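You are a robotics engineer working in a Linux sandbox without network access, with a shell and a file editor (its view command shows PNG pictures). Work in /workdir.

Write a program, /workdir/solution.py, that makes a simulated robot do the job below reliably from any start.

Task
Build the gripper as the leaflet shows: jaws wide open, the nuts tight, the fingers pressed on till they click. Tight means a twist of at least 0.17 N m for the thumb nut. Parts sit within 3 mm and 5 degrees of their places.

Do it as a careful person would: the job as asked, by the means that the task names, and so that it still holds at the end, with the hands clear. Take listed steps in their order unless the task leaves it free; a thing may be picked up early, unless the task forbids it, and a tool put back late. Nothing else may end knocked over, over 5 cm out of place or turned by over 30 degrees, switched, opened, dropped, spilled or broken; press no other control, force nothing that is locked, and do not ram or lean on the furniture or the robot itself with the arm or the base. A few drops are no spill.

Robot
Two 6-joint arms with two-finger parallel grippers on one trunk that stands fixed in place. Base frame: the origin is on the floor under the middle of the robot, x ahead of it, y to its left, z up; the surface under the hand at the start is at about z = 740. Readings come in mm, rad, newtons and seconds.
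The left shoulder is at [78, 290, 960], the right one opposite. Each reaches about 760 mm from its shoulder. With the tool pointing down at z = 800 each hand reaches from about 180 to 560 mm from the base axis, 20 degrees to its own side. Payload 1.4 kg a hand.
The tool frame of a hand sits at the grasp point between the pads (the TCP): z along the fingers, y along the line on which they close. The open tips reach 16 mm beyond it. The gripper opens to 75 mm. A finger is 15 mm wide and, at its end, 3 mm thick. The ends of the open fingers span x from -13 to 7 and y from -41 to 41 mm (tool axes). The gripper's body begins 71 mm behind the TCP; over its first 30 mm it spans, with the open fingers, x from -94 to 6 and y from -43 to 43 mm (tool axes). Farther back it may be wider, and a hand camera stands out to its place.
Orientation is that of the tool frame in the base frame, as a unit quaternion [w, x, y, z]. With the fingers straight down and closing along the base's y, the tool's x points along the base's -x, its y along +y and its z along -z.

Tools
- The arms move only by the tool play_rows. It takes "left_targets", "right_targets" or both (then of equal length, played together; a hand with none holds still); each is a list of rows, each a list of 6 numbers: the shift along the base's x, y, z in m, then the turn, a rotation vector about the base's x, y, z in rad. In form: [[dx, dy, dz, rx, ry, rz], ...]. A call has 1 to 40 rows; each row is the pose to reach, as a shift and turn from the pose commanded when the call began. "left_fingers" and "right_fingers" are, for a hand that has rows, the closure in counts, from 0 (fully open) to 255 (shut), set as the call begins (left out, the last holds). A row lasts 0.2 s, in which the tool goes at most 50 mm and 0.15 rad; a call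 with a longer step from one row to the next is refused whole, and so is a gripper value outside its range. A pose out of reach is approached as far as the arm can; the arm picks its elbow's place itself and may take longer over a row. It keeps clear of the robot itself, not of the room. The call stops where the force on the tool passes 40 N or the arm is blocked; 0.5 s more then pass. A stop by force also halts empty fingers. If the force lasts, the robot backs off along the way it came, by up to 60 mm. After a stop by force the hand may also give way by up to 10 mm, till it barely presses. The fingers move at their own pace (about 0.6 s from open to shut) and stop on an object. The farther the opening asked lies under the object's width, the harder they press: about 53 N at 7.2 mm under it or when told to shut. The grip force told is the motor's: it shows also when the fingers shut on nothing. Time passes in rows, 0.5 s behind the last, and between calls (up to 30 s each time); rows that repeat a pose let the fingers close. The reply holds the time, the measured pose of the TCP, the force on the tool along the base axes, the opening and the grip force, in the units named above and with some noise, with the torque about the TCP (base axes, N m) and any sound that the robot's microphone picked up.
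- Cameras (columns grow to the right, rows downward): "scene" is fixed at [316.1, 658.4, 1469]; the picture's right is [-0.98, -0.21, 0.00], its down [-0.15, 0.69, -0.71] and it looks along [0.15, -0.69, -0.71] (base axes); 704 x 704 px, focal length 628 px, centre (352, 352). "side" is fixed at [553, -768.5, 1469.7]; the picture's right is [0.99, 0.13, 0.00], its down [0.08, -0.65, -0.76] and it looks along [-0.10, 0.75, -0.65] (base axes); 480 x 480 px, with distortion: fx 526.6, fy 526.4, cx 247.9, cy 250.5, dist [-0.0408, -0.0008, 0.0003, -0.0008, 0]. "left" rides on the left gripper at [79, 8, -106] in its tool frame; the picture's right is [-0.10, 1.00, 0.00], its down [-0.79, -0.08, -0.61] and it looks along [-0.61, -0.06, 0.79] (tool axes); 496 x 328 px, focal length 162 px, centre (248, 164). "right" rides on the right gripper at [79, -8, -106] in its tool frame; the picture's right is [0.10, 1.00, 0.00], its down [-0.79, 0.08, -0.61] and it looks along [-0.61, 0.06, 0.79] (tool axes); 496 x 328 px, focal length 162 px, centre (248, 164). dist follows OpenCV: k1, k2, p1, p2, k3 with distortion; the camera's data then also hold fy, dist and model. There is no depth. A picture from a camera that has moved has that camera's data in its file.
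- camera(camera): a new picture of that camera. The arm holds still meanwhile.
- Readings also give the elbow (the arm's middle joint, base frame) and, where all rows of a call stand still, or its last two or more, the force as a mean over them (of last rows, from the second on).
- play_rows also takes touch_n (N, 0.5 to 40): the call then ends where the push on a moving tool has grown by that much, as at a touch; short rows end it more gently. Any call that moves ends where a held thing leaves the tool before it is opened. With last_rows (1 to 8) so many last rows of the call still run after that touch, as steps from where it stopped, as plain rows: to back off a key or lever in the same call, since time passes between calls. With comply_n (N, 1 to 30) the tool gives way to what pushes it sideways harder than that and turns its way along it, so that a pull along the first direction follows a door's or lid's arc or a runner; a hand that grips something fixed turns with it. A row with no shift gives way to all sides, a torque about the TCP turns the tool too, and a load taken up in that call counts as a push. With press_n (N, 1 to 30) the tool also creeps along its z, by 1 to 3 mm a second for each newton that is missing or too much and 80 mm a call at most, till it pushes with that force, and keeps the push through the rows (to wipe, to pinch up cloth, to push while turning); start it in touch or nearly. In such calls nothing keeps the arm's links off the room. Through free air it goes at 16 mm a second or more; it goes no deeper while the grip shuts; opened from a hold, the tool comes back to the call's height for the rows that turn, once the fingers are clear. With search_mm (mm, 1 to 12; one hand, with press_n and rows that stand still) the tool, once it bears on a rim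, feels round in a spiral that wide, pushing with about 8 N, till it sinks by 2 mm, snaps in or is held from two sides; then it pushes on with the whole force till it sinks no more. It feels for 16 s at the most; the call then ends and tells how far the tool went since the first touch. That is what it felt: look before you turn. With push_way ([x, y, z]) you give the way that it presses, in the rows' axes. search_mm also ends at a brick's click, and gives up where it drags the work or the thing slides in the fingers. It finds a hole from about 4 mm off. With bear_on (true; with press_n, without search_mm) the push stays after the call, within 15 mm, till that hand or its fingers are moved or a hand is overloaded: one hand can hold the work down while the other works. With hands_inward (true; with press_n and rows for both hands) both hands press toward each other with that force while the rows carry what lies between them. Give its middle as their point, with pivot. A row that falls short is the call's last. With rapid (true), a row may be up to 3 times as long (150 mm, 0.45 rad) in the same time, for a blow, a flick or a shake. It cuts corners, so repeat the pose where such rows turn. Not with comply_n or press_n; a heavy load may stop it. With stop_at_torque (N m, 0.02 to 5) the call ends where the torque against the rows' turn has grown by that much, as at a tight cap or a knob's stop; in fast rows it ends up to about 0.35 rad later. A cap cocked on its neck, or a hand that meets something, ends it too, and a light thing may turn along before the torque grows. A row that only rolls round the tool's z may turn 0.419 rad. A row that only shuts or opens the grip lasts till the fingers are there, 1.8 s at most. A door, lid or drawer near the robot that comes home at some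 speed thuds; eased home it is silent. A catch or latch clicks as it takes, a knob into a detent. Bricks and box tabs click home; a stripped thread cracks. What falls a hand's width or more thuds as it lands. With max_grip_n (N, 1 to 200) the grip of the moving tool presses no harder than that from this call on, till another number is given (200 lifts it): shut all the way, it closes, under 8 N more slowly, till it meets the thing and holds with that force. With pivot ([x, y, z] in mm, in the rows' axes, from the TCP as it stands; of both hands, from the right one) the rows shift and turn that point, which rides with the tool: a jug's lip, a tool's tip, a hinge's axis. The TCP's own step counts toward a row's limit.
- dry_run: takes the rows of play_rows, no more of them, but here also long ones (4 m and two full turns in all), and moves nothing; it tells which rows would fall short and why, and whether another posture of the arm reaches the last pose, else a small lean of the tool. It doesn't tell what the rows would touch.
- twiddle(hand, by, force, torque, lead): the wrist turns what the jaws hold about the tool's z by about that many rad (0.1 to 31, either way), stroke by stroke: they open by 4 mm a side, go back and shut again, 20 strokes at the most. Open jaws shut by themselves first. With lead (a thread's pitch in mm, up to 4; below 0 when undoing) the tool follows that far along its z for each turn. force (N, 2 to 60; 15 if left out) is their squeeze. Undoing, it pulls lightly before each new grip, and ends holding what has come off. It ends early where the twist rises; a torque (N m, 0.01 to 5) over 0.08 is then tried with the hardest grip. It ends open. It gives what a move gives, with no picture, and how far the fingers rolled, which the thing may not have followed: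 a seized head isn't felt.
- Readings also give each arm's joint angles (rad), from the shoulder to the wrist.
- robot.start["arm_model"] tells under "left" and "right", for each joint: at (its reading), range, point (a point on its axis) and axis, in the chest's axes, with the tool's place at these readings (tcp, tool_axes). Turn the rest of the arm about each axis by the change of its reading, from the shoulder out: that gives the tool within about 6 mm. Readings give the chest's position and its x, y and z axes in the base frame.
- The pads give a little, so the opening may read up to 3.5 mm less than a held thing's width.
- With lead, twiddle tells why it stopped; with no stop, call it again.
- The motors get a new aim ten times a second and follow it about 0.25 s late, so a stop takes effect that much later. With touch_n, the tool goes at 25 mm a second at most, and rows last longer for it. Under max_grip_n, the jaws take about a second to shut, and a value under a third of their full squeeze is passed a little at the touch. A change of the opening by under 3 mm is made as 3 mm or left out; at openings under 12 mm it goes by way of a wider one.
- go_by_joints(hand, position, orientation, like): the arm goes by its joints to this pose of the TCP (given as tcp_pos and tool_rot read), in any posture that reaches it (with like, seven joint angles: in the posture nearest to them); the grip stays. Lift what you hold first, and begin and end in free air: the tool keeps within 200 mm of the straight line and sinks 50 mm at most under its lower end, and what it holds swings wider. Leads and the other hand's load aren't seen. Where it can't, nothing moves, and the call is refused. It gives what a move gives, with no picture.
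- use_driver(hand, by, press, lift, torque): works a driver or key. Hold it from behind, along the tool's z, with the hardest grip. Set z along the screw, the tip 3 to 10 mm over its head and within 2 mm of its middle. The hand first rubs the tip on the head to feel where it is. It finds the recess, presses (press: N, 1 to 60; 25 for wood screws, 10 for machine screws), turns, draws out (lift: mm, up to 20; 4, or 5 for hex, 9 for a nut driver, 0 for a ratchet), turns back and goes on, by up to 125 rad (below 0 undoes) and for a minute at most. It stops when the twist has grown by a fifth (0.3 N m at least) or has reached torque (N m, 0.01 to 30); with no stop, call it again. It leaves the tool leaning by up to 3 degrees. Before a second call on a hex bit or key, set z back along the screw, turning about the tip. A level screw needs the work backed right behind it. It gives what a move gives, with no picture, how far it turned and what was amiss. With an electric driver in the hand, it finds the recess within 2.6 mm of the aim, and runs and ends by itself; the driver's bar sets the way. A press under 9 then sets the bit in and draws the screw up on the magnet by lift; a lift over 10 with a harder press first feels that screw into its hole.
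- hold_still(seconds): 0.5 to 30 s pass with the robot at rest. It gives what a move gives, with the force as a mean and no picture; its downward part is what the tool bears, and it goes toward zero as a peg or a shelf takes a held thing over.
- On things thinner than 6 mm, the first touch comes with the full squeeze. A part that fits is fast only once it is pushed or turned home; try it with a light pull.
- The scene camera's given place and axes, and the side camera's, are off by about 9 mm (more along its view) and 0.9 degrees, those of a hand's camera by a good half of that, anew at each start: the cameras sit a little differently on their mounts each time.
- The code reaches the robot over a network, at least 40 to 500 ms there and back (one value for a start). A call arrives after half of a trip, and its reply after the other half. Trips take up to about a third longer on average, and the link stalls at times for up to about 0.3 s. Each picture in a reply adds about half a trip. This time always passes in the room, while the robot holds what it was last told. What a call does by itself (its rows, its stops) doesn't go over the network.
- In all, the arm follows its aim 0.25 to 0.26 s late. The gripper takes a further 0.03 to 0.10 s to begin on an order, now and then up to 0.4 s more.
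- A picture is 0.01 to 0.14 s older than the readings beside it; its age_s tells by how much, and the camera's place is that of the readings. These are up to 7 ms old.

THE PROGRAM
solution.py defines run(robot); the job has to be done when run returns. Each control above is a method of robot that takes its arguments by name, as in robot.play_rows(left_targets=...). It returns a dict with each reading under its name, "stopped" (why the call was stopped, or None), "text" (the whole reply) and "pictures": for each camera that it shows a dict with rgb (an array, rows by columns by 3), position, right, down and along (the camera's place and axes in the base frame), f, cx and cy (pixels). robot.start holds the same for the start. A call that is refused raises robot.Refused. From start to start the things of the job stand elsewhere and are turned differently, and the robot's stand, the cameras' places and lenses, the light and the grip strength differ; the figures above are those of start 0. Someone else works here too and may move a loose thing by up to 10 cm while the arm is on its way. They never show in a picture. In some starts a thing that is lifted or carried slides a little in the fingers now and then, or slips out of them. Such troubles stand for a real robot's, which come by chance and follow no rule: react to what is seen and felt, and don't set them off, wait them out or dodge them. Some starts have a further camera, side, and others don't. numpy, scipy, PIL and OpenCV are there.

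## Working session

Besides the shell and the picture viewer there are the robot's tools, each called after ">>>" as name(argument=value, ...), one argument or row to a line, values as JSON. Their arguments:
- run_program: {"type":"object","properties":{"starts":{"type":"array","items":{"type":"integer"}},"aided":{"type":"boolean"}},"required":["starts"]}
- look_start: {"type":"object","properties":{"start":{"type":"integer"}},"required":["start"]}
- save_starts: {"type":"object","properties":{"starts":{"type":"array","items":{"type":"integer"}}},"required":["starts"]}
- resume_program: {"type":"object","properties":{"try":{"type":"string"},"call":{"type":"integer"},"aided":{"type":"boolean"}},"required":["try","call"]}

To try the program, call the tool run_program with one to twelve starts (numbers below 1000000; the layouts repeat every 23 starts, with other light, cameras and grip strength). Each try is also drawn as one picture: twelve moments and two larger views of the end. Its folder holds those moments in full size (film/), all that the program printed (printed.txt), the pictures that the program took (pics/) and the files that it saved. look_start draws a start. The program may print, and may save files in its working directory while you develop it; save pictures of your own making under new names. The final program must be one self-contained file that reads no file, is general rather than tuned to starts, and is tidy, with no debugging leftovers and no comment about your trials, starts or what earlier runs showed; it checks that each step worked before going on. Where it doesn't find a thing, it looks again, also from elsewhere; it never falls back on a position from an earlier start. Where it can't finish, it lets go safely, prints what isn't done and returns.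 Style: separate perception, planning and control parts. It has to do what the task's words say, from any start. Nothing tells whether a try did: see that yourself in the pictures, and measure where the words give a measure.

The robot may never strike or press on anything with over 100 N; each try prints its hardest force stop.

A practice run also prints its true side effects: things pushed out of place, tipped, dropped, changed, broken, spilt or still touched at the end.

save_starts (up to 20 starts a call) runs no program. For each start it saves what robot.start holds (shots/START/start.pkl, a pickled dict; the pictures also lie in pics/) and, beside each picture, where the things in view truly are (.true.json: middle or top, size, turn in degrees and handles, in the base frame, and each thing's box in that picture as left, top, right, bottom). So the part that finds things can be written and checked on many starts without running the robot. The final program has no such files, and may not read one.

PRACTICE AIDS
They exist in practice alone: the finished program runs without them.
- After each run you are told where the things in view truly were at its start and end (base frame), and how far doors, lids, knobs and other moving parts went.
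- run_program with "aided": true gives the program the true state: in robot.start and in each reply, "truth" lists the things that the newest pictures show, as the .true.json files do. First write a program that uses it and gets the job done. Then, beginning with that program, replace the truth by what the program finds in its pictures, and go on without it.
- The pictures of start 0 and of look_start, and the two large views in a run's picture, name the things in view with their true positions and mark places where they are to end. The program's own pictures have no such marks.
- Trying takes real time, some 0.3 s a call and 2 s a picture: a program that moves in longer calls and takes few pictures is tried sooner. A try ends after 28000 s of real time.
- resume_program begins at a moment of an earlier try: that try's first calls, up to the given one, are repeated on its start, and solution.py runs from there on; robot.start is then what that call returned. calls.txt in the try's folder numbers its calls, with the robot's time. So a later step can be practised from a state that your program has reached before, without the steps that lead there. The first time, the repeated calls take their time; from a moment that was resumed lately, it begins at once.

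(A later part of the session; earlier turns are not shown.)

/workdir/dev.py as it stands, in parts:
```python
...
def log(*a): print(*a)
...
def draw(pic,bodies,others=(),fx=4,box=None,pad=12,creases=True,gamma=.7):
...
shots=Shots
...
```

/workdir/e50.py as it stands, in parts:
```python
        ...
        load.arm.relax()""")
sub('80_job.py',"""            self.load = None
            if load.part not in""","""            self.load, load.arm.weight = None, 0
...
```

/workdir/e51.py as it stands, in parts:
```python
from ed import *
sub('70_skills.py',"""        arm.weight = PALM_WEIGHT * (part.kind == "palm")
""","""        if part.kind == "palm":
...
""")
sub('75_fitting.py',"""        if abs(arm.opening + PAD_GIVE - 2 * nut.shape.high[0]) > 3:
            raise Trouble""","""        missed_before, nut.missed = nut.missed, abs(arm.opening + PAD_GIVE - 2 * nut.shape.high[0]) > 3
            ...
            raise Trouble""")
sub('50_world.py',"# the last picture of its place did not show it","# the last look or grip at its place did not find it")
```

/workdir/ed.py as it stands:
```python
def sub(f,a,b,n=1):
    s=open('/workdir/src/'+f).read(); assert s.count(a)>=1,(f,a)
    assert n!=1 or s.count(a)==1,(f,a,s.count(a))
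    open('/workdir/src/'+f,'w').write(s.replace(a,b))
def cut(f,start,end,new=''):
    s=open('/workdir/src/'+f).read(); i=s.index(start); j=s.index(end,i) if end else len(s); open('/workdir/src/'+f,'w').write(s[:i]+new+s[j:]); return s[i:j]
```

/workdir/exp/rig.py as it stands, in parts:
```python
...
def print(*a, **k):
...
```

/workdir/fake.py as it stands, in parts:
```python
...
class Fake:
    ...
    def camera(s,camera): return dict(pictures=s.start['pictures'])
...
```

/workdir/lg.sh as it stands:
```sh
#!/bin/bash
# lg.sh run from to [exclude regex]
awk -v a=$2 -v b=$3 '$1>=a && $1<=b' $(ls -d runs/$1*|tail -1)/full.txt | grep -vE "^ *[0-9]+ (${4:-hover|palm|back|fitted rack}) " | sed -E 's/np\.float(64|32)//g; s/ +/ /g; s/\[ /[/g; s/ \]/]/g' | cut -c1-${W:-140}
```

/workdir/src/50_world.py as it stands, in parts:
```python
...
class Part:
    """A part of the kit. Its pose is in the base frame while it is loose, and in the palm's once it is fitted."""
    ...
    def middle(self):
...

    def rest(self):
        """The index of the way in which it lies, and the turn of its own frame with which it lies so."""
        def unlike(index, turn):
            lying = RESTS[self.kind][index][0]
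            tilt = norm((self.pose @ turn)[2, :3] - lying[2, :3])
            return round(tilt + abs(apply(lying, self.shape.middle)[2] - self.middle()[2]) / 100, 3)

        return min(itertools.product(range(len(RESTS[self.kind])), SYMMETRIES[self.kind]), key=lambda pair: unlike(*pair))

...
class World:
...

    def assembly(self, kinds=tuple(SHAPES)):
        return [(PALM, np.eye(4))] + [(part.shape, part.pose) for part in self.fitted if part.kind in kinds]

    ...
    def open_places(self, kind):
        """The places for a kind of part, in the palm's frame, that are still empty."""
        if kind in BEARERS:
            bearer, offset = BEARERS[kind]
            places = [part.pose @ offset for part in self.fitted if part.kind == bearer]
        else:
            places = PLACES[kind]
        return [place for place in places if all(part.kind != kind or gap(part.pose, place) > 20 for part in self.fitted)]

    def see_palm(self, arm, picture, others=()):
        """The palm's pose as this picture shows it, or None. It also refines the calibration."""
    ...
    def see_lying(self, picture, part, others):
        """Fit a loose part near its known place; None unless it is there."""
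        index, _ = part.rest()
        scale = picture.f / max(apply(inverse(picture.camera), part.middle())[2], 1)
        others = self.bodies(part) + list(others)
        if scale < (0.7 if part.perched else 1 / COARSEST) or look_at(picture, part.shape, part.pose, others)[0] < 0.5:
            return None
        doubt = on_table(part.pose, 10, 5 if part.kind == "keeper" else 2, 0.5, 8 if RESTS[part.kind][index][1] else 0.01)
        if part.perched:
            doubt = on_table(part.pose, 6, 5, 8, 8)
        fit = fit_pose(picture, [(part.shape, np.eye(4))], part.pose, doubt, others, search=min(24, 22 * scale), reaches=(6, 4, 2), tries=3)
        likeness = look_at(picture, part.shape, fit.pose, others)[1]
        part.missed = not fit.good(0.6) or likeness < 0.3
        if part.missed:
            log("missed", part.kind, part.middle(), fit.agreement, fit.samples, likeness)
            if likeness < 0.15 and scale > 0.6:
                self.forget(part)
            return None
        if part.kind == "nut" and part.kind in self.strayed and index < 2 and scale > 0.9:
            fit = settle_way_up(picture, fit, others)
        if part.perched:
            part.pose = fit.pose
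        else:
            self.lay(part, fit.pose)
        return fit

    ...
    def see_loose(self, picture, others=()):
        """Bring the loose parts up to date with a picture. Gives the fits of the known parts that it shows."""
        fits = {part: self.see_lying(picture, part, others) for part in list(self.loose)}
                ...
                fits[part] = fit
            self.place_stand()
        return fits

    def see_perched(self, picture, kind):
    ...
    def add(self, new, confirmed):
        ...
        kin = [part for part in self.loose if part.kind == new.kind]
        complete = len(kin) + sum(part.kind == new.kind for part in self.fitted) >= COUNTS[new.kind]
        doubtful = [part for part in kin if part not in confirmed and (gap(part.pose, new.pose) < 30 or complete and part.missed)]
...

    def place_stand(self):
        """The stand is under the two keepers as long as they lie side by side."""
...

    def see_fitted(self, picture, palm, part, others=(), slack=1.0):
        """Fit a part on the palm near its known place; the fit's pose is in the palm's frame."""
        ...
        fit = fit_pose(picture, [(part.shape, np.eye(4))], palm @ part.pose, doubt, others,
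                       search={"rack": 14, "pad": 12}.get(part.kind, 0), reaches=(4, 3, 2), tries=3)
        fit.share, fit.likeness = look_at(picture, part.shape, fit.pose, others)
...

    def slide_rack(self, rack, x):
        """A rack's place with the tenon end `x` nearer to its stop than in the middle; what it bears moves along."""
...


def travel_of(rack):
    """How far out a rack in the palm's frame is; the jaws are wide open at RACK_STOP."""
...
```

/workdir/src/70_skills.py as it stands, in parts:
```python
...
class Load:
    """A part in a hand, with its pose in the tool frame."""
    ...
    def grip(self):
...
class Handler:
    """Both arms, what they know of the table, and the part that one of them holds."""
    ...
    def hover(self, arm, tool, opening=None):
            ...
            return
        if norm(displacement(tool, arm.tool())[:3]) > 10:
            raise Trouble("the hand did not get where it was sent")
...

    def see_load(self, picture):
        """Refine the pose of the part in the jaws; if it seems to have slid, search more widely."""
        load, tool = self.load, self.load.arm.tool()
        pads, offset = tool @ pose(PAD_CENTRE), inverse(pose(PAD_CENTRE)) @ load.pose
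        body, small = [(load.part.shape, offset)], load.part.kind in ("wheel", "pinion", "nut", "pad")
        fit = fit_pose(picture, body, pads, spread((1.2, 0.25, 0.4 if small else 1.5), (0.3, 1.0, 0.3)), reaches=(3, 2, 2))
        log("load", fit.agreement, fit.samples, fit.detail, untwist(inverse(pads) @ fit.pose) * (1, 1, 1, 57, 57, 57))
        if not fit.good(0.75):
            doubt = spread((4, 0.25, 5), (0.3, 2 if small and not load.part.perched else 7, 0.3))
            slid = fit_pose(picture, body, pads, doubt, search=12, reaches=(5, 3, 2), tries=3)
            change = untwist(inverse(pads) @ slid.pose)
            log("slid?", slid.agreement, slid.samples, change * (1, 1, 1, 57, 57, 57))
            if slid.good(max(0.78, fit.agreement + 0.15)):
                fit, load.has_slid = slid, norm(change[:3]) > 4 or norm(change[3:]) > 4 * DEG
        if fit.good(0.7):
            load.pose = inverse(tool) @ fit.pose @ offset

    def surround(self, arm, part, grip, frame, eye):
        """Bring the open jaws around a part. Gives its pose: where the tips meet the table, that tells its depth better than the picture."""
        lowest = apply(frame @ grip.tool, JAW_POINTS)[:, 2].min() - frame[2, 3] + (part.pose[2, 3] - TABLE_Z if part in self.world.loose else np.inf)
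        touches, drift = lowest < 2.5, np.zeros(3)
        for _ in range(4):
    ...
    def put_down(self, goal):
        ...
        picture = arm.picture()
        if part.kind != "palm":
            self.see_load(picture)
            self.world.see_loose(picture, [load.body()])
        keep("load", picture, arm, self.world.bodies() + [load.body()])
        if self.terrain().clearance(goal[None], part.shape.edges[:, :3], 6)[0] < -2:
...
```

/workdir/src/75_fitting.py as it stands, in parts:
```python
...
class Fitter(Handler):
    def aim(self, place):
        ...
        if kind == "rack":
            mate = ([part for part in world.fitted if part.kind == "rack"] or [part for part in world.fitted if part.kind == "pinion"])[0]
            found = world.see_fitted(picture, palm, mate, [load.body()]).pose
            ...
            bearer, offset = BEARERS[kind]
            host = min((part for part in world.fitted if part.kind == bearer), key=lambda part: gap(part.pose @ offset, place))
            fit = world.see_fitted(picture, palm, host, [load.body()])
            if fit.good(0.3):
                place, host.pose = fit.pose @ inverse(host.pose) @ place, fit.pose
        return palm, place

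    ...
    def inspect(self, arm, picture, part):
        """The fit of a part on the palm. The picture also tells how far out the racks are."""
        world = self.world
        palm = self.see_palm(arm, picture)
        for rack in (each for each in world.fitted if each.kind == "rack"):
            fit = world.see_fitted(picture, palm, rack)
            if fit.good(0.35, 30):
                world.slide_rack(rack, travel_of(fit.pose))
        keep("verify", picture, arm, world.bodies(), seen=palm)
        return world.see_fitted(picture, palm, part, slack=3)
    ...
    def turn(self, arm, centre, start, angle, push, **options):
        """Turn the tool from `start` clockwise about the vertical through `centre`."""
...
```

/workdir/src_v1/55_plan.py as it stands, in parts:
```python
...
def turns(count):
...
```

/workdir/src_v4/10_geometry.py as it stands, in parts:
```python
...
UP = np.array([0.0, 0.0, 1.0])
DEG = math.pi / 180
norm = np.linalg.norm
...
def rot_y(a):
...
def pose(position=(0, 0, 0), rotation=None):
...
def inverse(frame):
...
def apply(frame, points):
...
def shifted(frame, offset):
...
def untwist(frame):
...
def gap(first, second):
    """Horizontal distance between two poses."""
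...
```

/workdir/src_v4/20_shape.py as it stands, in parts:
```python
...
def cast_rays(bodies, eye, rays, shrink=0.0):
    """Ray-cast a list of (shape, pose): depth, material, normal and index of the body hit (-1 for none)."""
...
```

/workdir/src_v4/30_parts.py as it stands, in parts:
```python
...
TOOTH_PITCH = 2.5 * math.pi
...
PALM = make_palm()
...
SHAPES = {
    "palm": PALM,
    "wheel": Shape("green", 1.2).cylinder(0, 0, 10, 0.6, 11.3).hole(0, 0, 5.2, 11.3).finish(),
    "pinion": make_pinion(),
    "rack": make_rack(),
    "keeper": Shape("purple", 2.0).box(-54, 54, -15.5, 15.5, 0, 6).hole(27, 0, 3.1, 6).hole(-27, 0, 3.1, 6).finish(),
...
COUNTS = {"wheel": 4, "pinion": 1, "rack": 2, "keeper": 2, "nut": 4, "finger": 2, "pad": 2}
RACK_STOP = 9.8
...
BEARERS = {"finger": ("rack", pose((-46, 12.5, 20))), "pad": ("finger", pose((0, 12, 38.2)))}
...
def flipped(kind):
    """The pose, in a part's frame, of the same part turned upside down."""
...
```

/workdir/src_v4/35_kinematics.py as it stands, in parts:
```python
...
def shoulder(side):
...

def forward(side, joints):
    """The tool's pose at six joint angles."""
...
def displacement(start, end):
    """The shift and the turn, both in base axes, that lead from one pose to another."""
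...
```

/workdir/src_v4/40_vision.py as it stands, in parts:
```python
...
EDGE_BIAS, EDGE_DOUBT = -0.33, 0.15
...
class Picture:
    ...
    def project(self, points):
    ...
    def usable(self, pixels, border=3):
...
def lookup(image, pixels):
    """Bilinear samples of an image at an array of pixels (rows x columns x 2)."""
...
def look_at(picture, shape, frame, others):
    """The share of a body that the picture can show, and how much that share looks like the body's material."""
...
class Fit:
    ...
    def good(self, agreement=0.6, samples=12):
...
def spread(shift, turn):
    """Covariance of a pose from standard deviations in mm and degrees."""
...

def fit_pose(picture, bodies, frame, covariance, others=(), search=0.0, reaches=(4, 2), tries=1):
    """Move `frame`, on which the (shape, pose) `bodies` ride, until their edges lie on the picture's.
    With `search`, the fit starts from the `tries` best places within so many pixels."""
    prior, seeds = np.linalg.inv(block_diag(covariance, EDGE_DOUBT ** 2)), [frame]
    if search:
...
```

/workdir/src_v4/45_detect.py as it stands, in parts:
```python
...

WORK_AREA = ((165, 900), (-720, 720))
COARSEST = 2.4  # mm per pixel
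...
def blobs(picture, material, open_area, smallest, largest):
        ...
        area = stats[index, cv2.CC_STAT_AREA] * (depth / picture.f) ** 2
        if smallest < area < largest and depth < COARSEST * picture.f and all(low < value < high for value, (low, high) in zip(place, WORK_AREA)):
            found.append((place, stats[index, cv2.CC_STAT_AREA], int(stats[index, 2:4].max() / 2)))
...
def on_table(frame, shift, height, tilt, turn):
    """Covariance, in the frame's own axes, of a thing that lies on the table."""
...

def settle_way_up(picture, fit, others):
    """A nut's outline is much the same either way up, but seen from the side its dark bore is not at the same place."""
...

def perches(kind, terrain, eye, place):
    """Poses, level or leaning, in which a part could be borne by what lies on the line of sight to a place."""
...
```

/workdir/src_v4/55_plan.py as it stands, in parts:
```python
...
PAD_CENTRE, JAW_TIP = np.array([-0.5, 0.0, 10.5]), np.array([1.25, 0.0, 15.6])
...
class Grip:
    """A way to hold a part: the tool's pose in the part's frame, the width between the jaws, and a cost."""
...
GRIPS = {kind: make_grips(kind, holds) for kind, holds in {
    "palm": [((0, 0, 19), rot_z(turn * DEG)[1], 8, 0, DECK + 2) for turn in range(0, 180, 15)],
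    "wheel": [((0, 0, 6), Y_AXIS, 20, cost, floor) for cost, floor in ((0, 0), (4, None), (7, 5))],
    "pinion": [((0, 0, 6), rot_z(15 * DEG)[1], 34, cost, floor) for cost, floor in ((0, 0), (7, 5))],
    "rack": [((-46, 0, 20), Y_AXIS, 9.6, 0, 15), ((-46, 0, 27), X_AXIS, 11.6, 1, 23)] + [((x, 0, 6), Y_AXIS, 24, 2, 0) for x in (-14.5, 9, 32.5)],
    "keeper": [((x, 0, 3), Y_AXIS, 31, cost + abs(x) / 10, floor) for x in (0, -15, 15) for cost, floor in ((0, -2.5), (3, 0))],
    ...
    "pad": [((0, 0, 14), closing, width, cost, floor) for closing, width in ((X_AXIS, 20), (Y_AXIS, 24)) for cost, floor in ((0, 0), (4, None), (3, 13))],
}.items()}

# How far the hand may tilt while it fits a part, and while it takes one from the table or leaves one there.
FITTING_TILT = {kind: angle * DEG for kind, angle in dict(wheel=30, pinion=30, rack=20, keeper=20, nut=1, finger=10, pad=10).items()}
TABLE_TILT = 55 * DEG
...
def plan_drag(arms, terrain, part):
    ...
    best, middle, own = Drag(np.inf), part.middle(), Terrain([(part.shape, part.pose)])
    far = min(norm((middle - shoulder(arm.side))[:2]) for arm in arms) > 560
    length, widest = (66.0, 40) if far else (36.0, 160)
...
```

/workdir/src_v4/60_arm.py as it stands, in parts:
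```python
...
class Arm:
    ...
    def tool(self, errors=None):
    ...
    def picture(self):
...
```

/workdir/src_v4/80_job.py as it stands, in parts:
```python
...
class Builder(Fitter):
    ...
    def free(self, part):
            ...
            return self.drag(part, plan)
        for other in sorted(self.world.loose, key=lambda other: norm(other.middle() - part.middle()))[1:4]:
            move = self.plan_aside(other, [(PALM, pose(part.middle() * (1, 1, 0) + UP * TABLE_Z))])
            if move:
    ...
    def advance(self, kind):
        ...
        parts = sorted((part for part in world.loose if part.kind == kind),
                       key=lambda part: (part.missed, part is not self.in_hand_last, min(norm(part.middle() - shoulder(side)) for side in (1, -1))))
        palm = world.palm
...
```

```bash
cd /workdir; cat exp/rig.py | sed -n 1,200p | grep -n "def keep" -A16; cat > t55.py <<'E'
from dev import *
kind=sys.argv[1]
for d in sorted(glob.glob('runs/021_start*')):
    S=shots('/workdir/'+d);out=[];last=None
    for i,s0 in enumerate(S.S):
        if s0['tag'] in('both','load') and s0['bodies'][-1][0]==kind and last=='part':
            s=S[i];tool=s['hand'][2];pads=tool@pose(PAD_CENTRE);offset=inverse(pads)@s['B'][-1][1]
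            body=[(SHAPES[kind],offset)]
            f=fit_pose(s['pic'],body,pads,spread((5,.25,6),(.3,2,.3)),search=12,reaches=(5,3,2,2),tries=3)
            ch=untwist(inverse(pads)@f.pose);sight=(inverse(pads)@s['camera'])[:3,3]-apply(offset,SHAPES[kind].middle);sight/=-norm(sight)
            out.append('%d:%.2f(%.1f,%.1f)'%(i,f.agreement,ch[:3]@sight,ch[0]*sight[2]-ch[2]*sight[0]))
        last=s0['tag']
    print(d[14:],*out[:7])
E
python3 t55.py pad; python3 t55.py nut;python3 t55.py wheel
```

```text
31:def keep(tag, picture, arm, bodies, **kw):
32-    if picture is None: return
33-    names = {id(v): k for k, v in NAMED.items()}
34-    SHOTS.append(dict(tag=tag, png=cv2.imencode(".png", picture.rgb.astype(np.uint8))[1], camera=picture.camera, f=picture.f, cx=picture.centre[0] + .5, cy=picture.centre[1] + .5, time=NOW[0], n=SPY[0].n,
35-                      hand=arm and (arm.side, arm.opening, arm.tool()), bodies=[(names[id(s)], f.copy()) for s, f in bodies], truth=SPY[0].truth, **kw))
36-    log("pic", len(SHOTS) - 1, tag)
37-def dump():
38-    pickle.dump(dict(log=LOG, shots=SHOTS), open("log.pkl", "wb"))
39-class Saver(pickle.Pickler):
40-    def persistent_id(s, o):
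41-        if o is SPY[0]: return ("robot", "")
42-        if isinstance(o, Shape): return ("shape", [k for k, v in NAMED.items() if v is o][0])
43-        if isinstance(o, type) and globals().get(o.__name__) is o and o.__module__ == Shape.__module__: return ("class", o.__name__)
44-class Loader(pickle.Unpickler):
45-    def persistent_load(s, p): return SPY[0] if p[0] == "robot" else NAMED[p[1]] if p[0] == "shape" else globals()[p[1]]
46-def checkpoint(builder):
47-    import os; os.makedirs("states", exist_ok=True)
46 103:0.90(2.6,-0.0) 105:0.94(3.0,0.1) 109:0.89(2.2,-0.0) 111:0.89(2.2,-0.0) 113:0.90(1.8,0.0) 115:0.87(1.9,-0.0) 117:0.88(1.9,0.0)
47 121:0.90(1.7,-0.0) 125:0.93(2.7,0.0)
48 120:0.77(2.7,-0.1) 124:0.77(2.2,0.1) 126:0.90(3.4,0.0)
50 146:0.93(3.8,-0.0)
51 115:0.84(1.9,-0.0) 119:0.88(3.2,0.1)
52 124:1.00(0.7,-0.0) 130:0.95(1.2,0.0) 132:0.98(2.5,0.0)
54
55 145:0.91(0.4,-0.0) 163:0.28(10.8,5.1) 165:0.70(11.0,-1.3)
58 125:1.00(1.7,0.0) 131:1.00(2.0,0.0) 133:1.00(2.0,0.0)
59 124:0.89(2.0,-0.0) 130:1.00(2.6,0.0) 132:0.97(1.3,-0.0) 145:0.96(0.4,-0.0) 153:1.00(3.5,0.0) 166:0.93(0.2,0.0) 169:0.98(2.7,0.0)
60
67 131:0.87(2.7,-0.0) 135:1.00(3.6,0.2) 137:0.90(4.5,-0.2)
46 63:0.83(0.8,-0.0) 77:1.00(0.7,0.0) 85:0.94(3.0,-0.2) 93:0.86(-1.3,0.0)
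47 65:0.80(1.2,-0.0) 74:0.87(3.8,-0.0) 83:0.97(0.9,0.0) 85:0.93(3.2,-0.1) 93:0.97(-2.6,0.0) 95:0.83(1.3,0.0)
48 71:0.93(0.8,0.1) 79:0.91(5.5,-0.2) 87:0.62(-3.1,-0.5) 95:0.89(-2.4,-0.1) 97:0.90(5.6,-0.2)
50 30:0.91(1.2,-0.0) 77:0.95(0.7,0.0) 80:0.94(0.5,-0.0) 94:1.00(-0.1,0.0) 102:0.95(-0.2,0.0) 104:0.87(4.1,-0.2) 112:0.92(-1.1,0.0)
51 59:0.97(-0.4,0.0) 61:0.86(0.6,0.1) 69:0.98(-0.8,0.0) 71:0.98(1.2,-0.0) 79:0.90(-0.4,-0.0) 81:0.96(1.0,-0.1) 89:0.95(-1.4,0.0)
52 72:0.97(0.9,-0.0) 81:0.97(1.9,-0.0) 89:0.98(2.1,-0.1) 97:0.97(-0.7,0.0) 99:0.89(3.3,-0.1)
54 77:0.95(0.1,-0.0) 88:0.80(-1.1,-0.1) 101:0.80(0.3,-0.0) 109:0.98(-1.5,0.0) 111:0.93(2.9,-0.1) 131:0.93(4.0,-0.1) 143:0.93(3.4,0.0)
55 64:0.81(3.2,-0.1) 72:0.88(3.5,-0.1) 80:0.98(1.1,0.0) 82:0.87(0.4,-0.0) 93:0.89(-0.7,0.0) 95:0.82(2.8,0.1)
58 49:0.92(3.3,-0.1) 63:0.91(1.8,-0.1) 71:0.95(1.3,-0.1) 87:0.85(1.0,-0.1) 103:0.98(0.8,0.0) 105:0.98(3.1,-0.1)
59 67:0.92(0.4,0.0) 76:0.91(0.8,-0.0) 84:0.85(-0.0,0.0) 100:1.00(-0.5,0.0) 102:0.90(0.1,-0.0)
60 15:0.87(3.3,0.0) 79:0.93(3.9,-0.1) 81:0.89(3.8,-0.1) 83:0.93(3.5,-0.1) 85:0.91(3.6,-0.1) 87:0.91(4.1,-0.1) 89:0.93(4.3,-0.1)
67 60:0.87(2.5,-0.0) 68:0.87(0.8,0.1) 76:0.80(3.1,0.2) 89:0.87(3.3,0.2) 104:0.97(-0.9,-0.0) 106:0.93(3.5,-0.1)
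46 33:0.89(1.9,-0.0) 36:0.95(0.8,-0.0) 39:0.88(-0.0,0.0) 42:0.96(-1.7,-0.0)
47 28:0.91(1.1,0.0) 31:0.93(-0.0,0.0) 34:0.91(1.0,0.0) 37:1.00(0.6,0.0)
48 30:0.91(-0.2,-0.0) 33:0.94(2.0,-0.0) 37:0.93(1.6,-0.0) 42:0.90(-0.6,0.0)
50 46:1.00(0.8,0.0) 49:0.94(0.5,0.0) 52:0.94(-0.0,0.0) 55:0.94(0.1,0.0)
51 29:0.98(1.4,-0.0) 32:1.00(0.9,-0.0) 35:0.97(-1.8,-0.0) 38:0.91(-8.4,0.0) 40:1.00(0.7,-0.0)
52 17:1.00(0.6,0.0) 32:0.96(0.6,0.0) 35:0.98(0.2,-0.0) 38:1.00(0.7,0.0) 41:0.91(0.5,0.0)
54 15:0.98(1.4,-0.0) 47:0.91(1.4,-0.0) 50:0.89(1.0,-0.0) 53:0.92(0.6,-0.0) 56:0.82(1.7,-0.0) 58:0.91(1.9,-0.0)
55 33:0.90(2.4,0.0) 36:0.83(2.4,0.0) 39:0.98(2.5,0.0) 42:0.94(2.0,0.0)
58 25:0.82(2.3,0.0) 28:0.90(2.7,-0.0) 31:0.85(2.0,-0.0) 35:0.91(1.5,0.0)
59 15:0.98(0.1,-0.0) 32:0.89(0.9,0.0) 35:0.93(-0.3,-0.0) 38:0.95(0.2,-0.0) 43:0.80(0.1,0.0) 45:0.89(0.9,-0.0)
60 30:0.95(2.3,-0.0) 33:0.86(2.6,-0.0) 36:0.76(1.5,0.0) 39:0.79(2.8,0.0)
67 25:0.83(3.6,-0.0) 29:0.92(3.1,0.0) 33:0.87(2.5,0.0) 36:0.77(2.2,0.0)
```

```bash
cd /workdir; cat > e1.py <<'E'
from ed import *
# 1
sub('70_skills.py','if norm(displacement(tool, arm.tool())[:3]) > 10:','if norm(displacement(tool, arm.tool())[:3]) > 26:')
# 2
sub('45_detect.py','WORK_AREA = ((165, 900), (-720, 720))','TABLE_EDGE, FARTHEST = 165.0, 800.0  # the least x of a part, and its greatest distance from a shoulder')
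sub('45_detect.py','''        if smallest < area < largest and depth < COARSEST * picture.f and all(low < value < high for value, (low, high) in zip(place, WORK_AREA)):''',
'''        if smallest < area < largest and depth < COARSEST * picture.f and place[0] > TABLE_EDGE and reach_to(place) < FARTHEST:''')
sub('35_kinematics.py','''def forward(side, joints):''','''def reach_to(point):
    """The horizontal distance of a point from the nearer shoulder."""
    return min(norm((point - shoulder(side))[:2]) for side in (1, -1))


def forward(side, joints):''')
sub('55_plan.py','far = min(norm((middle - shoulder(arm.side))[:2]) for arm in arms) > 560','far = reach_to(middle) > 560')
sub('80_job.py','min(norm(part.middle() - shoulder(side)) for side in (1, -1))))','reach_to(part.middle())))')
sub('50_world.py','''    def rest(self):
''','''    def overlaps(self, other):
        core = self.shape.middle + (self.shape.high - self.shape.low) * np.array(list(itertools.product((-0.3, 0, 0.3), repeat=3)))
        local = apply(inverse(other.pose) @ self.pose, core)
        return ((local > other.shape.low) & (local < other.shape.high)).all(1).mean() > 0.25

    def rest(self):
''')
sub('50_world.py','''            self.place_stand()
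        return fits
''','''            self.merge_twins(fits)
            self.place_stand()
        return fits

    def merge_twins(self, fits):
        """Two parts of a kind at one place are one part; the better fit stays."""
        ranked = sorted(self.loose, key=lambda part: -fits[part].agreement if fits.get(part) else 0)
        for better, worse in itertools.combinations(ranked, 2):
            if better.kind == worse.kind and better in self.loose and worse in self.loose and worse.overlaps(better):
                log("twin", worse.kind, worse.middle())
                self.loose.remove(worse)
                fits[worse] = None
''')
# 3
sub('80_job.py','''        for other in sorted(self.world.loose, key=lambda other: norm(other.middle() - part.middle()))[1:4]:
''','''        neighbours = [other for other in self.world.loose if other is not part and gap(other.pose, part.pose) < 120]
        for other in sorted(neighbours, key=lambda other: gap(other.pose, part.pose)):
''')
# 4, 10
cut('45_detect.py','def settle_way_up','def perches','''def count_teeth(picture, fit, doubt, others):
    """Most of a rack's outline also fits a tooth or two along."""
    seeds = [fit.pose @ pose((teeth * TOOTH_PITCH, 0, 0)) for teeth in (-2, -1, 1, 2)]
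    fits = [fit_pose(picture, [(SHAPES["rack"], np.eye(4))], seed, doubt, others, reaches=(3, 2)) for seed in seeds]
    return max([fit] + fits, key=lambda fit: fit.agreement)


def settle_way_up(picture, fit, others):
    """A nut's outline is much the same either way up, but only the upright one has an evenly lit top."""
    shape, eye = SHAPES["nut"], picture.camera[:3, 3]
    top = apply(fit.pose, shape.middle) + UP * shape.middle[2]
    spots = np.array([top + radius * turn[:3, 0] for radius in (5.2, 6.4, 7.6, 8.8) for turn in turns(24)])
    spots = spots[(cast_rays(others + picture.hand, eye, spots - eye, 1.0)[0] > 1) & picture.usable(picture.project(spots))]
    if len(spots) < 60:
        return fit
    unevenness = np.log(lookup(picture.rgb, picture.project(spots)[None])[0].sum(1) + 1).std()
    log("uneven", unevenness, fit.pose[2, 2])
    if (unevenness < 0.1) == (fit.pose[2, 2] > 0):
        return fit
    turned = fit.pose @ flipped("nut")
    other = fit_pose(picture, [(shape, np.eye(4))], turned, on_table(turned, 3, 2, 0.5, 0.01), others, search=6, reaches=(4, 3, 2), tries=2)
    return other if other.good() else fit


''')
sub('50_world.py','''        likeness = look_at(picture, part.shape, fit.pose, others)[1]
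        part.missed''','''        if part.kind == "rack":
            fit = count_teeth(picture, fit, doubt, others)
        likeness = look_at(picture, part.shape, fit.pose, others)[1]
        part.missed''')
sub('50_world.py','part.kind in self.strayed and index < 2 and scale > 0.9','part.kind in self.strayed and index < 2 and not part.perched and scale > 0.75')
sub('55_plan.py','''}.items()}

# How far''','''}.items()}
GRIPS["nut"] += [Grip(flipped("nut") @ grip.tool, grip.width, 4) for grip in GRIPS["nut"] if grip.cost == 0]

# How far''')
# 5
cut('50_world.py','    def slide_rack','def travel_of','''    def rack_of(self, part):
        """The rack with which a fitted part slides, or None."""
        side = part.pose[1, 3] if part.kind == "rack" else part.pose[0, 3] * (part.kind in BEARERS)
        return next((rack for rack in self.on_palm("rack") if rack.pose[1, 3] * side > 0), None)

    def slide_rack(self, rack, travel):
        offset = np.array([np.sign(rack.pose[1, 3]) * travel - rack.pose[0, 3], 0, 0])
        for part in self.fitted:
            if self.rack_of(part) is rack:
                part.pose = shifted(part.pose, offset)

    def see_racks(self, picture, palm, others=()):
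        """Find how far out the racks are. Where the keepers hide much of one, the other tells, for the pinion couples them."""
        seen = {}
        for rack in self.on_palm("rack"):
            group = [part for part in self.fitted if self.rack_of(part) is rack and part.fast and part.kind != "pad"]
            around = [(PALM, palm)] + [(part.shape, palm @ part.pose) for part in self.fitted if part not in group] + list(others)
            fit = fit_pose(picture, [(part.shape, inverse(rack.pose) @ part.pose) for part in group], palm @ rack.pose,
                           spread((3, 0.4, 0.2), (0.3, 0.2, 0.3)), around, search=14, reaches=(4, 3, 2), tries=3)
            travel = travel_of(inverse(palm) @ fit.pose)
            log("rack", fit.agreement, fit.samples, travel)
            if fit.good(0.5, 30) and travel < RACK_STOP + 1.5:
                seen[rack] = fit.agreement, travel
        for rack, (agreement, travel) in seen.items():
            self.slide_rack(rack, travel)
        if seen and self.on_palm("keeper"):
            agreement, travel = max(seen.values())
            for rack in self.on_palm("rack"):
                if rack not in seen or abs(seen[rack][1] - travel) > 2:
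                    self.slide_rack(rack, travel)


''')
sub('50_world.py','''    def assembly(self''','''    def on_palm(self, kind):
        return [part for part in self.fitted if part.kind == kind]

    def assembly(self''')
sub('50_world.py','''[part.pose @ offset for part in self.fitted if part.kind == bearer]''','''[part.pose @ offset for part in self.on_palm(bearer)]''')
sub('50_world.py','''all(part.kind != kind or gap(part.pose, place) > 20 for part in self.fitted)]''','''all(gap(part.pose, place) > 20 for part in self.on_palm(kind))]''')
sub('50_world.py','''len(kin) + sum(part.kind == new.kind for part in self.fitted)''','''len(kin) + len(self.on_palm(new.kind))''')
sub('75_fitting.py','''([part for part in world.fitted if part.kind == "rack"] or [part for part in world.fitted if part.kind == "pinion"])[0]''','''(world.on_palm("rack") or world.on_palm("pinion"))[0]''')
sub('75_fitting.py','''            host = min((part for part in world.fitted if part.kind == bearer), key=lambda part: gap(part.pose @ offset, place))
            fit = world.see_fitted(picture, palm, host, [load.body()])
            if fit.good(0.3):
                place, host.pose = fit.pose @ inverse(host.pose) @ place, fit.pose
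''','''            host = min(world.on_palm(bearer), key=lambda part: gap(part.pose @ offset, place))
            on_host = inverse(host.pose) @ place
            world.see_racks(picture, palm, [load.body()])
            fit = world.see_fitted(picture, palm, host, [load.body()], search=False)
            if fit.good(0.3):
                host.pose = fit.pose
            place = host.pose @ on_host
''')
sub('50_world.py','part, others=(), slack=1.0):','part, others=(), slack=1.0, search=True):')
sub('50_world.py','''.get(part.kind, 0), reaches''','''.get(part.kind, 0) * search, reaches''')
sub('75_fitting.py','''        world = self.world
        palm = self.see_palm(arm, picture)
        for rack in (each for each in world.fitted if each.kind == "rack"):
            fit = world.see_fitted(picture, palm, rack)
            if fit.good(0.35, 30):
                world.slide_rack(rack, travel_of(fit.pose))
''','''        world, palm = self.world, self.see_palm(arm, picture)
        world.see_racks(picture, palm)
''')
# 7
sub('40_vision.py','reaches=(4, 2), tries=1):','reaches=(4, 2), tries=1, blur=EDGE_DOUBT):')
sub('40_vision.py','block_diag(covariance, EDGE_DOUBT ** 2)','block_diag(covariance, blur ** 2)')
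cut('70_skills.py','    def see_load','    def surround','''    def see_load(self, picture):
        """Refine the pose of the part in the jaws; if it seems to have slid, search more widely. Tells whether it was seen well."""
        load, tool = self.load, self.load.arm.tool()
        pads, offset = tool @ pose(PAD_CENTRE), inverse(pose(PAD_CENTRE)) @ load.pose
        body, small = [(load.part.shape, offset)], load.part.kind in ("wheel", "pinion", "nut", "pad")
        fit = fit_pose(picture, body, pads, spread((1.2, 0.25, 0.4 if small else 1.5), (0.3, 1.0, 0.3)), reaches=(3, 2, 2))
        log("load", fit.agreement, fit.samples, fit.detail, untwist(inverse(pads) @ fit.pose) * (1, 1, 1, 57, 57, 57))
        if not fit.good(0.75):
            doubt = spread((1.5 if small else 4, 0.25, 1.5 if small else 4), (0.3, 2 if small and not load.part.perched else 7, 0.3))
            downwards = np.r_[pads[2, :3] * (1, 0, 1), 0, 0, 0]
            slid = fit_pose(picture, body, pads, doubt + 8 ** 2 * np.outer(downwards, downwards),
                            search=12 if small else 24, reaches=(5, 3, 2), tries=4, blur=0.4)
            change = untwist(inverse(pads) @ slid.pose)
            log("slid?", slid.agreement, slid.samples, change * (1, 1, 1, 57, 57, 57))
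            if slid.good(max(0.75 if small else 0.68, fit.agreement + 0.12)):
                fit, load.has_slid = slid, norm(change[:3]) > 4.5 or norm(change[3:]) > 4 * DEG
        if fit.good(0.68):
            load.pose = inverse(tool) @ fit.pose @ offset
        return fit.good(0.55)

''')
sub('70_skills.py','''        if part.kind != "palm":
            self.see_load(picture)
            self.world.see_loose(picture, [load.body()])
''','''        if part.kind != "palm" and self.see_load(picture):
            self.world.see_loose(picture, [load.body()])
''')
E
python3 e1.py; cat > t56.py <<'E'
from dev import *
import types
class A:
    def __init__(s,t): s.t=t;s.opening=20
    def tool(s): return s.t
run=sys.argv[1];S=shots(run);ims=[]
for i in map(int,sys.argv[2:]):
    s=S[i];tool=s['hand'][2];k=s['bodies'][-1][0]
    h=types.SimpleNamespace(load=Load(A(tool),Part(k,np.eye(4)),inverse(tool)@s['B'][-1][1]))
    print(i,s['tag'],k,round(s['time']),Handler.see_load(h,s['pic']),h.load.has_slid)
    ims.append(draw(s['pic'],[h.load.body()],fx=330,pad=25))
cv2.imwrite('v/a.png',np.hstack([cv2.resize(im,(330,330)) for im in ims])[:,:,::-1])
E
grep -n " pic " runs/021_start55/full.txt | awk '$2>1570 && $2<1640' | head -12
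```

```text
(no output)
```

```bash
cd /workdir; awk '$1>1570 && $1<1660 && $2=="pic"' runs/021_start55/full.txt | tr '\n' ';'; awk '$2=="pic" && ($1>2135&&$1<2145||$1>2455&&$1<2465)' runs/021_start46/full.txt | tr '\n' ';';awk '$2=="pic" && ($1>1860&&$1<1870||$1>2115&&$1<2125)' runs/021_start55/full.txt | tr '\n' ';';  awk '$2=="pic" && ($1>745&&$1<752)' runs/021_start50/full.txt
```

```text
1573 pic 116 both;1577 pic 117 both;1580 pic 118 both;1584 pic 119 both;1588 pic 120 both;1595 pic 121 load;1602 pic 122 load;1612 pic 123 part;1621 pic 124 both;1624 pic 125 both;1628 pic 126 both;1656 pic 127 verify;2140 pic 161 load;2460 pic 187 load;1866 pic 145 both;2121 pic 165 both; 749 pic 77 both
```

```bash
cd /workdir; python3 t56.py 021_start55 116 121 122 145 165; cp v/a.png v/b.png; python3 t56.py 021_start46 161 187; python3 t56.py 021_start50 77;  cp v/b.png v/a.png
```

```text
load 0.38208569363919626 162 0.10797248749447949 [ 0.448 -0.277  0.313  0.143 -0.198 -0.137]
slid? 0.6662700329838538 145 [-8.865 -0.353 18.204 -0.141 -9.556 -0.287]
116 both finger 1573 False False
load 0.546453872293055 156 0.10113662743721676 [-0.171 -0.287  0.49   0.105 -0.297 -0.28 ]
slid? 0.7293977630733479 186 [-1.68  -0.285 20.462 -0.075 -0.855 -0.326]
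121 load finger 1595 True True
load 0.6012048945400568 159 0.1022327308221147 [ 0.207 -0.257  0.302  0.097 -0.177 -0.304]
slid? 0.703798934379651 186 [-1.786 -0.276 20.677 -0.059 -0.809 -0.343]
122 load finger 1602 True False
load 0.9071738370608806 43 0.0 [-0.028 -0.062  0.029  0.004 -0.017 -0.01 ]
145 both pad 1866 True False
load 0.9276783242272562 41 0.0 [-0.094 -0.037  0.084 -0.012 -0.097  0.016]
165 both pad 2121 True False
load 0.8536585365853658 41 0.0 [-0.031  0.07   0.045  0.043 -0.027 -0.07 ]
161 load pad 2140 True False
load 0.27121172287731604 43 0.0 [ 1.208 -0.142  0.041  0.001 -0.006 -0.016]
slid? 0.7647871700038966 51 [ 1.443 -0.007  5.661  0.05   0.95  -0.088]
187 load pad 2460 True True
load 0.967741935483871 62 1.0 [-0.025 -0.017  0.042  0.004  0.052 -0.   ]
77 both nut 749 True False
```

View /workdir/v/a.png

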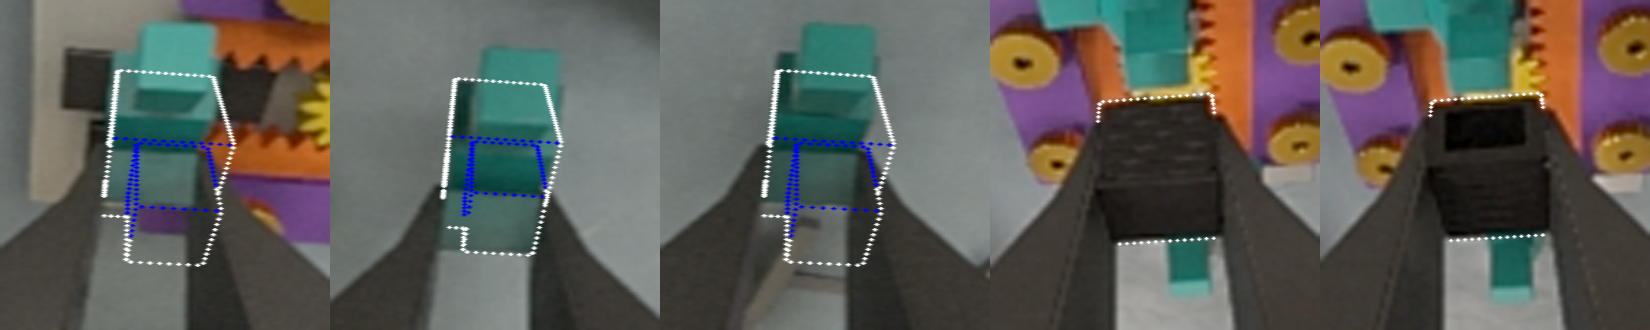

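```bash
cd /workdir; cat > t57.py <<'E'
from dev import *
S=shots('021_start55');ims=[]
for i in (115,116,121):
    s=S[i];print(i,s['tag'],[(t.get('name'),t.get('middle'),t.get('turn')) for t in (s['truth'] or []) if 'finger' in str(t.get('name'))])
    if s['tag']=='part':
        b=[b for b in s['B'] if b[0] is SHAPES['finger']];b=min(b,key=lambda b:norm(b[1][:3,3]-s['hand'][2][:3,3]));ims.append(draw(s['pic'],[b],fx=330,pad=25));continue
    tool=s['hand'][2];pads=tool@pose(PAD_CENTRE);offset=inverse(pads)@s['B'][-1][1];body=[(SHAPES['finger'],offset)];R=[]
    for pitch in range(-90,91,15):
        f=fit_pose(s['pic'],body,pads@pose(rotation=rot_y(pitch*DEG)),spread((8,.25,10),(.3,8,.3)),search=24,reaches=(5,3,2),tries=3)
        R.append((f.agreement,f.detail,f.samples,untwist(inverse(pads)@f.pose)*(1,1,1,57,57,57),f.pose))
    R.sort(key=lambda r:-r[0])
    for r in R[:3]: print(*r[:4])
    ims.append(draw(s['pic'],[(SHAPES['finger'],R[0][4]@offset)],fx=330,pad=25))
cv2.imwrite('v/a.png',np.hstack([cv2.resize(im,(400,400)) for im in ims])[:,:,::-1])
E
python3 t57.py; ./lg.sh 021_start55 1500 1575 | head -30
```

```text
115 both [('finger pad', None, None), ('finger pad', None, None), ('gripper finger', None, None), ('gripper finger', None, None)]
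0.9211893062783423 0.6476190476190476 164 [ -1.196  -0.485   4.202  -0.195 -40.449  -0.585]
0.9092993675585362 0.625 165 [ -1.072  -0.477   4.061  -0.244 -40.248  -0.535]
0.7505507218603128 0.23645528010317832 166 [ -4.386  -0.548  -4.49   -0.212 -50.353  -0.524]
116 both [('finger pad', None, None), ('finger pad', None, None), ('gripper finger', None, None), ('gripper finger', None, None)]
0.8805447157135111 0.6346153846153846 166 [ -1.07   -0.477   4.124  -0.207 -40.232  -0.486]
0.8689094433847426 0.6476190476190476 165 [ -1.169  -0.472   4.212  -0.175 -40.451  -0.543]
0.7293910334330032 0.2682921470699691 166 [ -4.199  -0.53   -4.619  -0.211 -50.187  -0.488]
121 load [('finger pad', None, None), ('finger pad', None, None), ('gripper finger', None, None), ('gripper finger', None, None)]
0.931926584044407 0.4423076923076923 182 [ -2.052  -0.283   5.373  -0.143 -41.288  -0.378]
0.9153646384411085 0.4423076923076923 182 [ -2.245  -0.263   5.592  -0.12  -41.576  -0.393]
0.907608695652174 0.45714285714285713 184 [ -2.285  -0.261   5.61   -0.062 -41.64   -0.359]
1510 pic 107 part
1510 part finger 0.92 158 0.83 [4. -0.5 3.1 0.6 -0.2 0.1]
1514 landed [1.7 3.5 -0.4] [-3.1 0.2 5.] [-3.1 -5.2 3.9]
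1517 landed [0.3 1.8 -1.4] [-0.1 0.6 1.9] [-1.9 -2.5 2.3]
1518 closed 15.1 16
1526 load 0.66 125 0.58 [0.54 -0.07 0.37 0.07 0.55 0.12]
1526 slid? 0.65 129 [1.2 -0. -0.6 0.1 0.5 0.1]
1526 pic 108 load
1529 put [-2.1 -0.5 1.8 -0.9 0.7 0.4] [-4.2 -2.3 4.6]
1534 -- checkpoint 615 ['finger'] cpu 99
1534 == finger right 0.01 tilt [0, 0] 20 [452.9 -145.5 740.] [343.3 -193. 772.]
1539 pic 109 part
1539 part finger 0.99 152 0.3 [1.4 -1.9 -0.1 0.1 -0.2 -0.1]
1542 landed [2.3 1. 1.4] [-2.5 -0.3 -1.4] [0. -0.6 0.8]
1545 landed [0.18 0.33 0.83] [-0.32 0.19 -0.82] [0.4 -0.2 1.4]
1546 closed 19.4 20
1552 load 0.29 160 0.08 [0.21 -0.19 0.34 0.02 -0.17 -0.12]
1552 slid? 0.43 152 [-6.6 -0.4 14.6 -0.3 -9.7 -0.2]
1552 pic 110 both
1555 peck [1.9 -10.6 15.8 -2.4 -0.4 -0.1] [-2. -0.1 6.3] [-2.4 -0.3 0.]
1555 load 0.33 162 0.14 [0.48 -0.25 0.36 0.07 -0.28 -0.11]
1555 slid? 0.53 136 [0.8 -0.7 13.9 -0.4 -4.1 -0.4]
1555 pic 111 both
1555 seen [1.4 -11. 15.8 -2.6 -0.3 -0.2]
1558 peck [0. -8.5 12.2 -2.3 -0.6 0.1] [-2.4 -1.4 6.8] [-3.8 0.4 0.]
1558 load 0.45 164 0.11 [0.62 -0.52 0.26 0.06 -0.22 -0.28]
1558 slid? 0.54 153 [-1.4 -0.7 8.7 -0.1 -1.7 -0.4]
1558 pic 112 both
1558 seen [0.3 -8.7 12.7 -2.4 -0.7 0.]
1562 peck [0.3 -9.7 14.1 -3. -0.4 -0.] [-1.4 -0.3 8.3] [-5.2 0.8 0.]
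```

View /workdir/v/a.png

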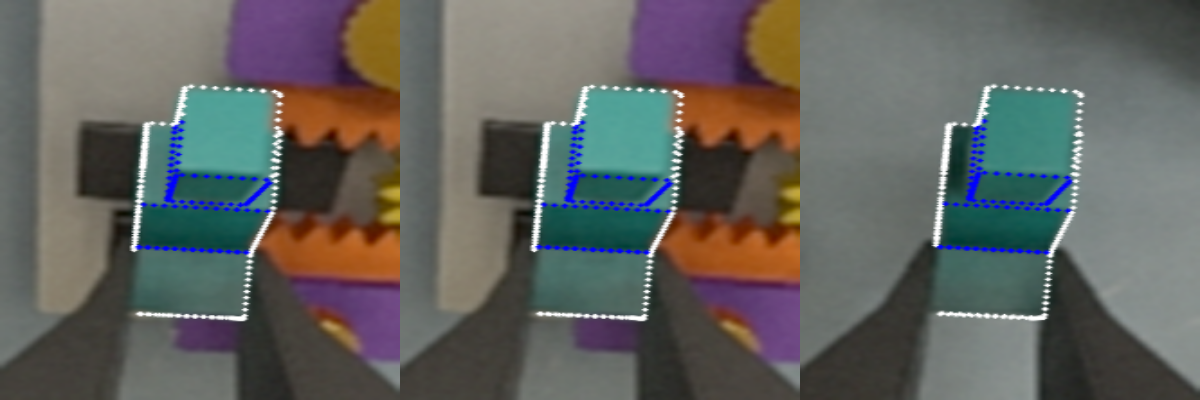

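```bash
cd /workdir; cat > e2.py <<'E'
from ed import *
cut('70_skills.py','        if not fit.good(0.75):\n            doubt','    def surround','''        if not fit.good(0.75):
            downwards = np.r_[pads[2, :3] * (1, 0, 1), 0, 0, 0]
            doubt = spread((2 if small else 5, 0.25, 2 if small else 5), (0.3, 3 if small and not load.part.perched else 7, 0.3))
            doubt += 8 ** 2 * np.outer(downwards, downwards)
            slid = fit
            for swing in (0, 15, -15, 30, -30, 45, -45, 60, -60, 75, -75):
                if slid.good(0.8) or swing and slid.good(0.7) and small:
                    break
                found = fit_pose(picture, body, pads @ pose(rotation=rot_y(swing * DEG)), doubt,
                                 search=12 if small else 24, reaches=(5, 3, 2), tries=3, blur=0.4)
                slid = found if found.good(slid.agreement + 0.1 * (swing != 0)) else slid
            change = untwist(inverse(pads) @ slid.pose)
            log("slid?", slid.agreement, slid.samples, change * (1, 1, 1, 57, 57, 57))
            if slid.good(max(0.75, fit.agreement + 0.14)):
                fit, load.has_slid = slid, norm(change[:3]) > 4.5 or norm(change[3:]) > 4 * DEG
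        if fit.good(0.7):
            load.pose = inverse(tool) @ fit.pose @ offset
        return fit.good(0.55)

''')
E
python3 e2.py; cat > t58.py <<'E'
from dev import *
import types,time
import dev
class A:
    def __init__(s,t): s.t=t;s.opening=20
    def tool(s): return s.t
out=[]
dev.log=lambda *a: out.append(a)
for d in sorted(sum((glob.glob(f'runs/{r}_start*') for r in sys.argv[1:]),[])):
    S=shots('/workdir/'+d);n=0;row=[]
    for i,s0 in enumerate(S.S):
        if s0['tag'] in('both','load') and s0['bodies'][-1][0] in COUNTS:
            s=S[i];tool=s['hand'][2];k=s['bodies'][-1][0]
            h=types.SimpleNamespace(load=Load(A(tool),Part(k,np.eye(4)),inverse(tool)@s['B'][-1][1]));out.clear()
            ok=Handler.see_load(h,s['pic']);n+=1
            if h.load.has_slid or not ok: row.append('%d%s %.2f>%.2f(%.0f,%.0f,%.0fd)%s'%(i,k[:2],out[0][1],out[1][1],*out[1][3][[0,2,4]],'' if ok else '?'))
    print(d[14:],n,*row[:9],len(row),flush=True)
E
time python3 t58.py 021
```

```text
46 73 187pa 0.27>0.98(3,4,3d) 1
47 43 0
48 38 117fi 0.72>0.91(-1,0,9d) 1
50 49 124fi 0.23>0.56(7,9,32d)? 1
51 37 0
52 46 0
54 89 149nu 0.62>0.85(-1,0,-30d) 165nu 0.68>0.91(1,2,33d) 216nu 0.60>0.79(-2,2,-31d) 3
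55 63 108fi 0.66>0.82(-3,-7,-61d) 110fi 0.29>0.84(-5,9,-42d) 111fi 0.33>0.82(-3,8,-38d) 112fi 0.45>0.86(-3,10,-30d) 113fi 0.46>0.86(-3,10,-30d) 114fi 0.40>0.85(-3,10,-31d) 115fi 0.34>0.89(-3,7,-41d) 116fi 0.38>0.89(-3,6,-41d) 117fi 0.47>0.75(-3,6,-42d)? 17
58 46 0
59 76 0
60 49 0
67 53 39pi 0.55>0.58(2,1,1d)? 48ra 0.72>0.89(-1,-0,58d) 77nu 0.54>0.54(0,0,0d)? 91nu 0.48>0.62(-0,-1,-14d)? 124fi 0.57>0.98(2,3,14d) 5
real	0m50.988s
user	0m56.557s
sys	0m0.772s
```

```bash
cd /workdir; cat > t56.py <<'E'
from dev import *
import types,dev
dev.log=lambda *a:None
class A:
    def __init__(s,t): s.t=t;s.opening=20
    def tool(s): return s.t
top,bot=[],[]
for a in sys.argv[1:]:
    run,i=a.split(':');s=shots(run)[int(i)];tool=s['hand'][2];k=s['bodies'][-1][0]
    h=types.SimpleNamespace(load=Load(A(tool),Part(k,np.eye(4)),inverse(tool)@s['B'][-1][1]))
    px=s['pic'].project(apply(h.load.body()[1],SHAPES[k].corners));c=(px.min(0)+px.max(0))/2;r=np.ptp(px,axis=0).max()/2+15
    box=np.clip(np.r_[c-r,c+r],0,[495,327,495,327]).astype(int)
    top.append(draw(s['pic'],[h.load.body()],fx=270,box=box));Handler.see_load(h,s['pic']);bot.append(draw(s['pic'],[h.load.body()],fx=270,box=box))
cv2.imwrite('v/a.png',np.vstack([np.hstack([cv2.resize(im,(270,270)) for im in r]) for r in(top,bot)])[:,:,::-1])
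E
python3 t56.py 021_start67:48 021_start48:117 021_start55:108 021_start67:124 021_start50:124 021_start54:149
```

```text
(no output)
```

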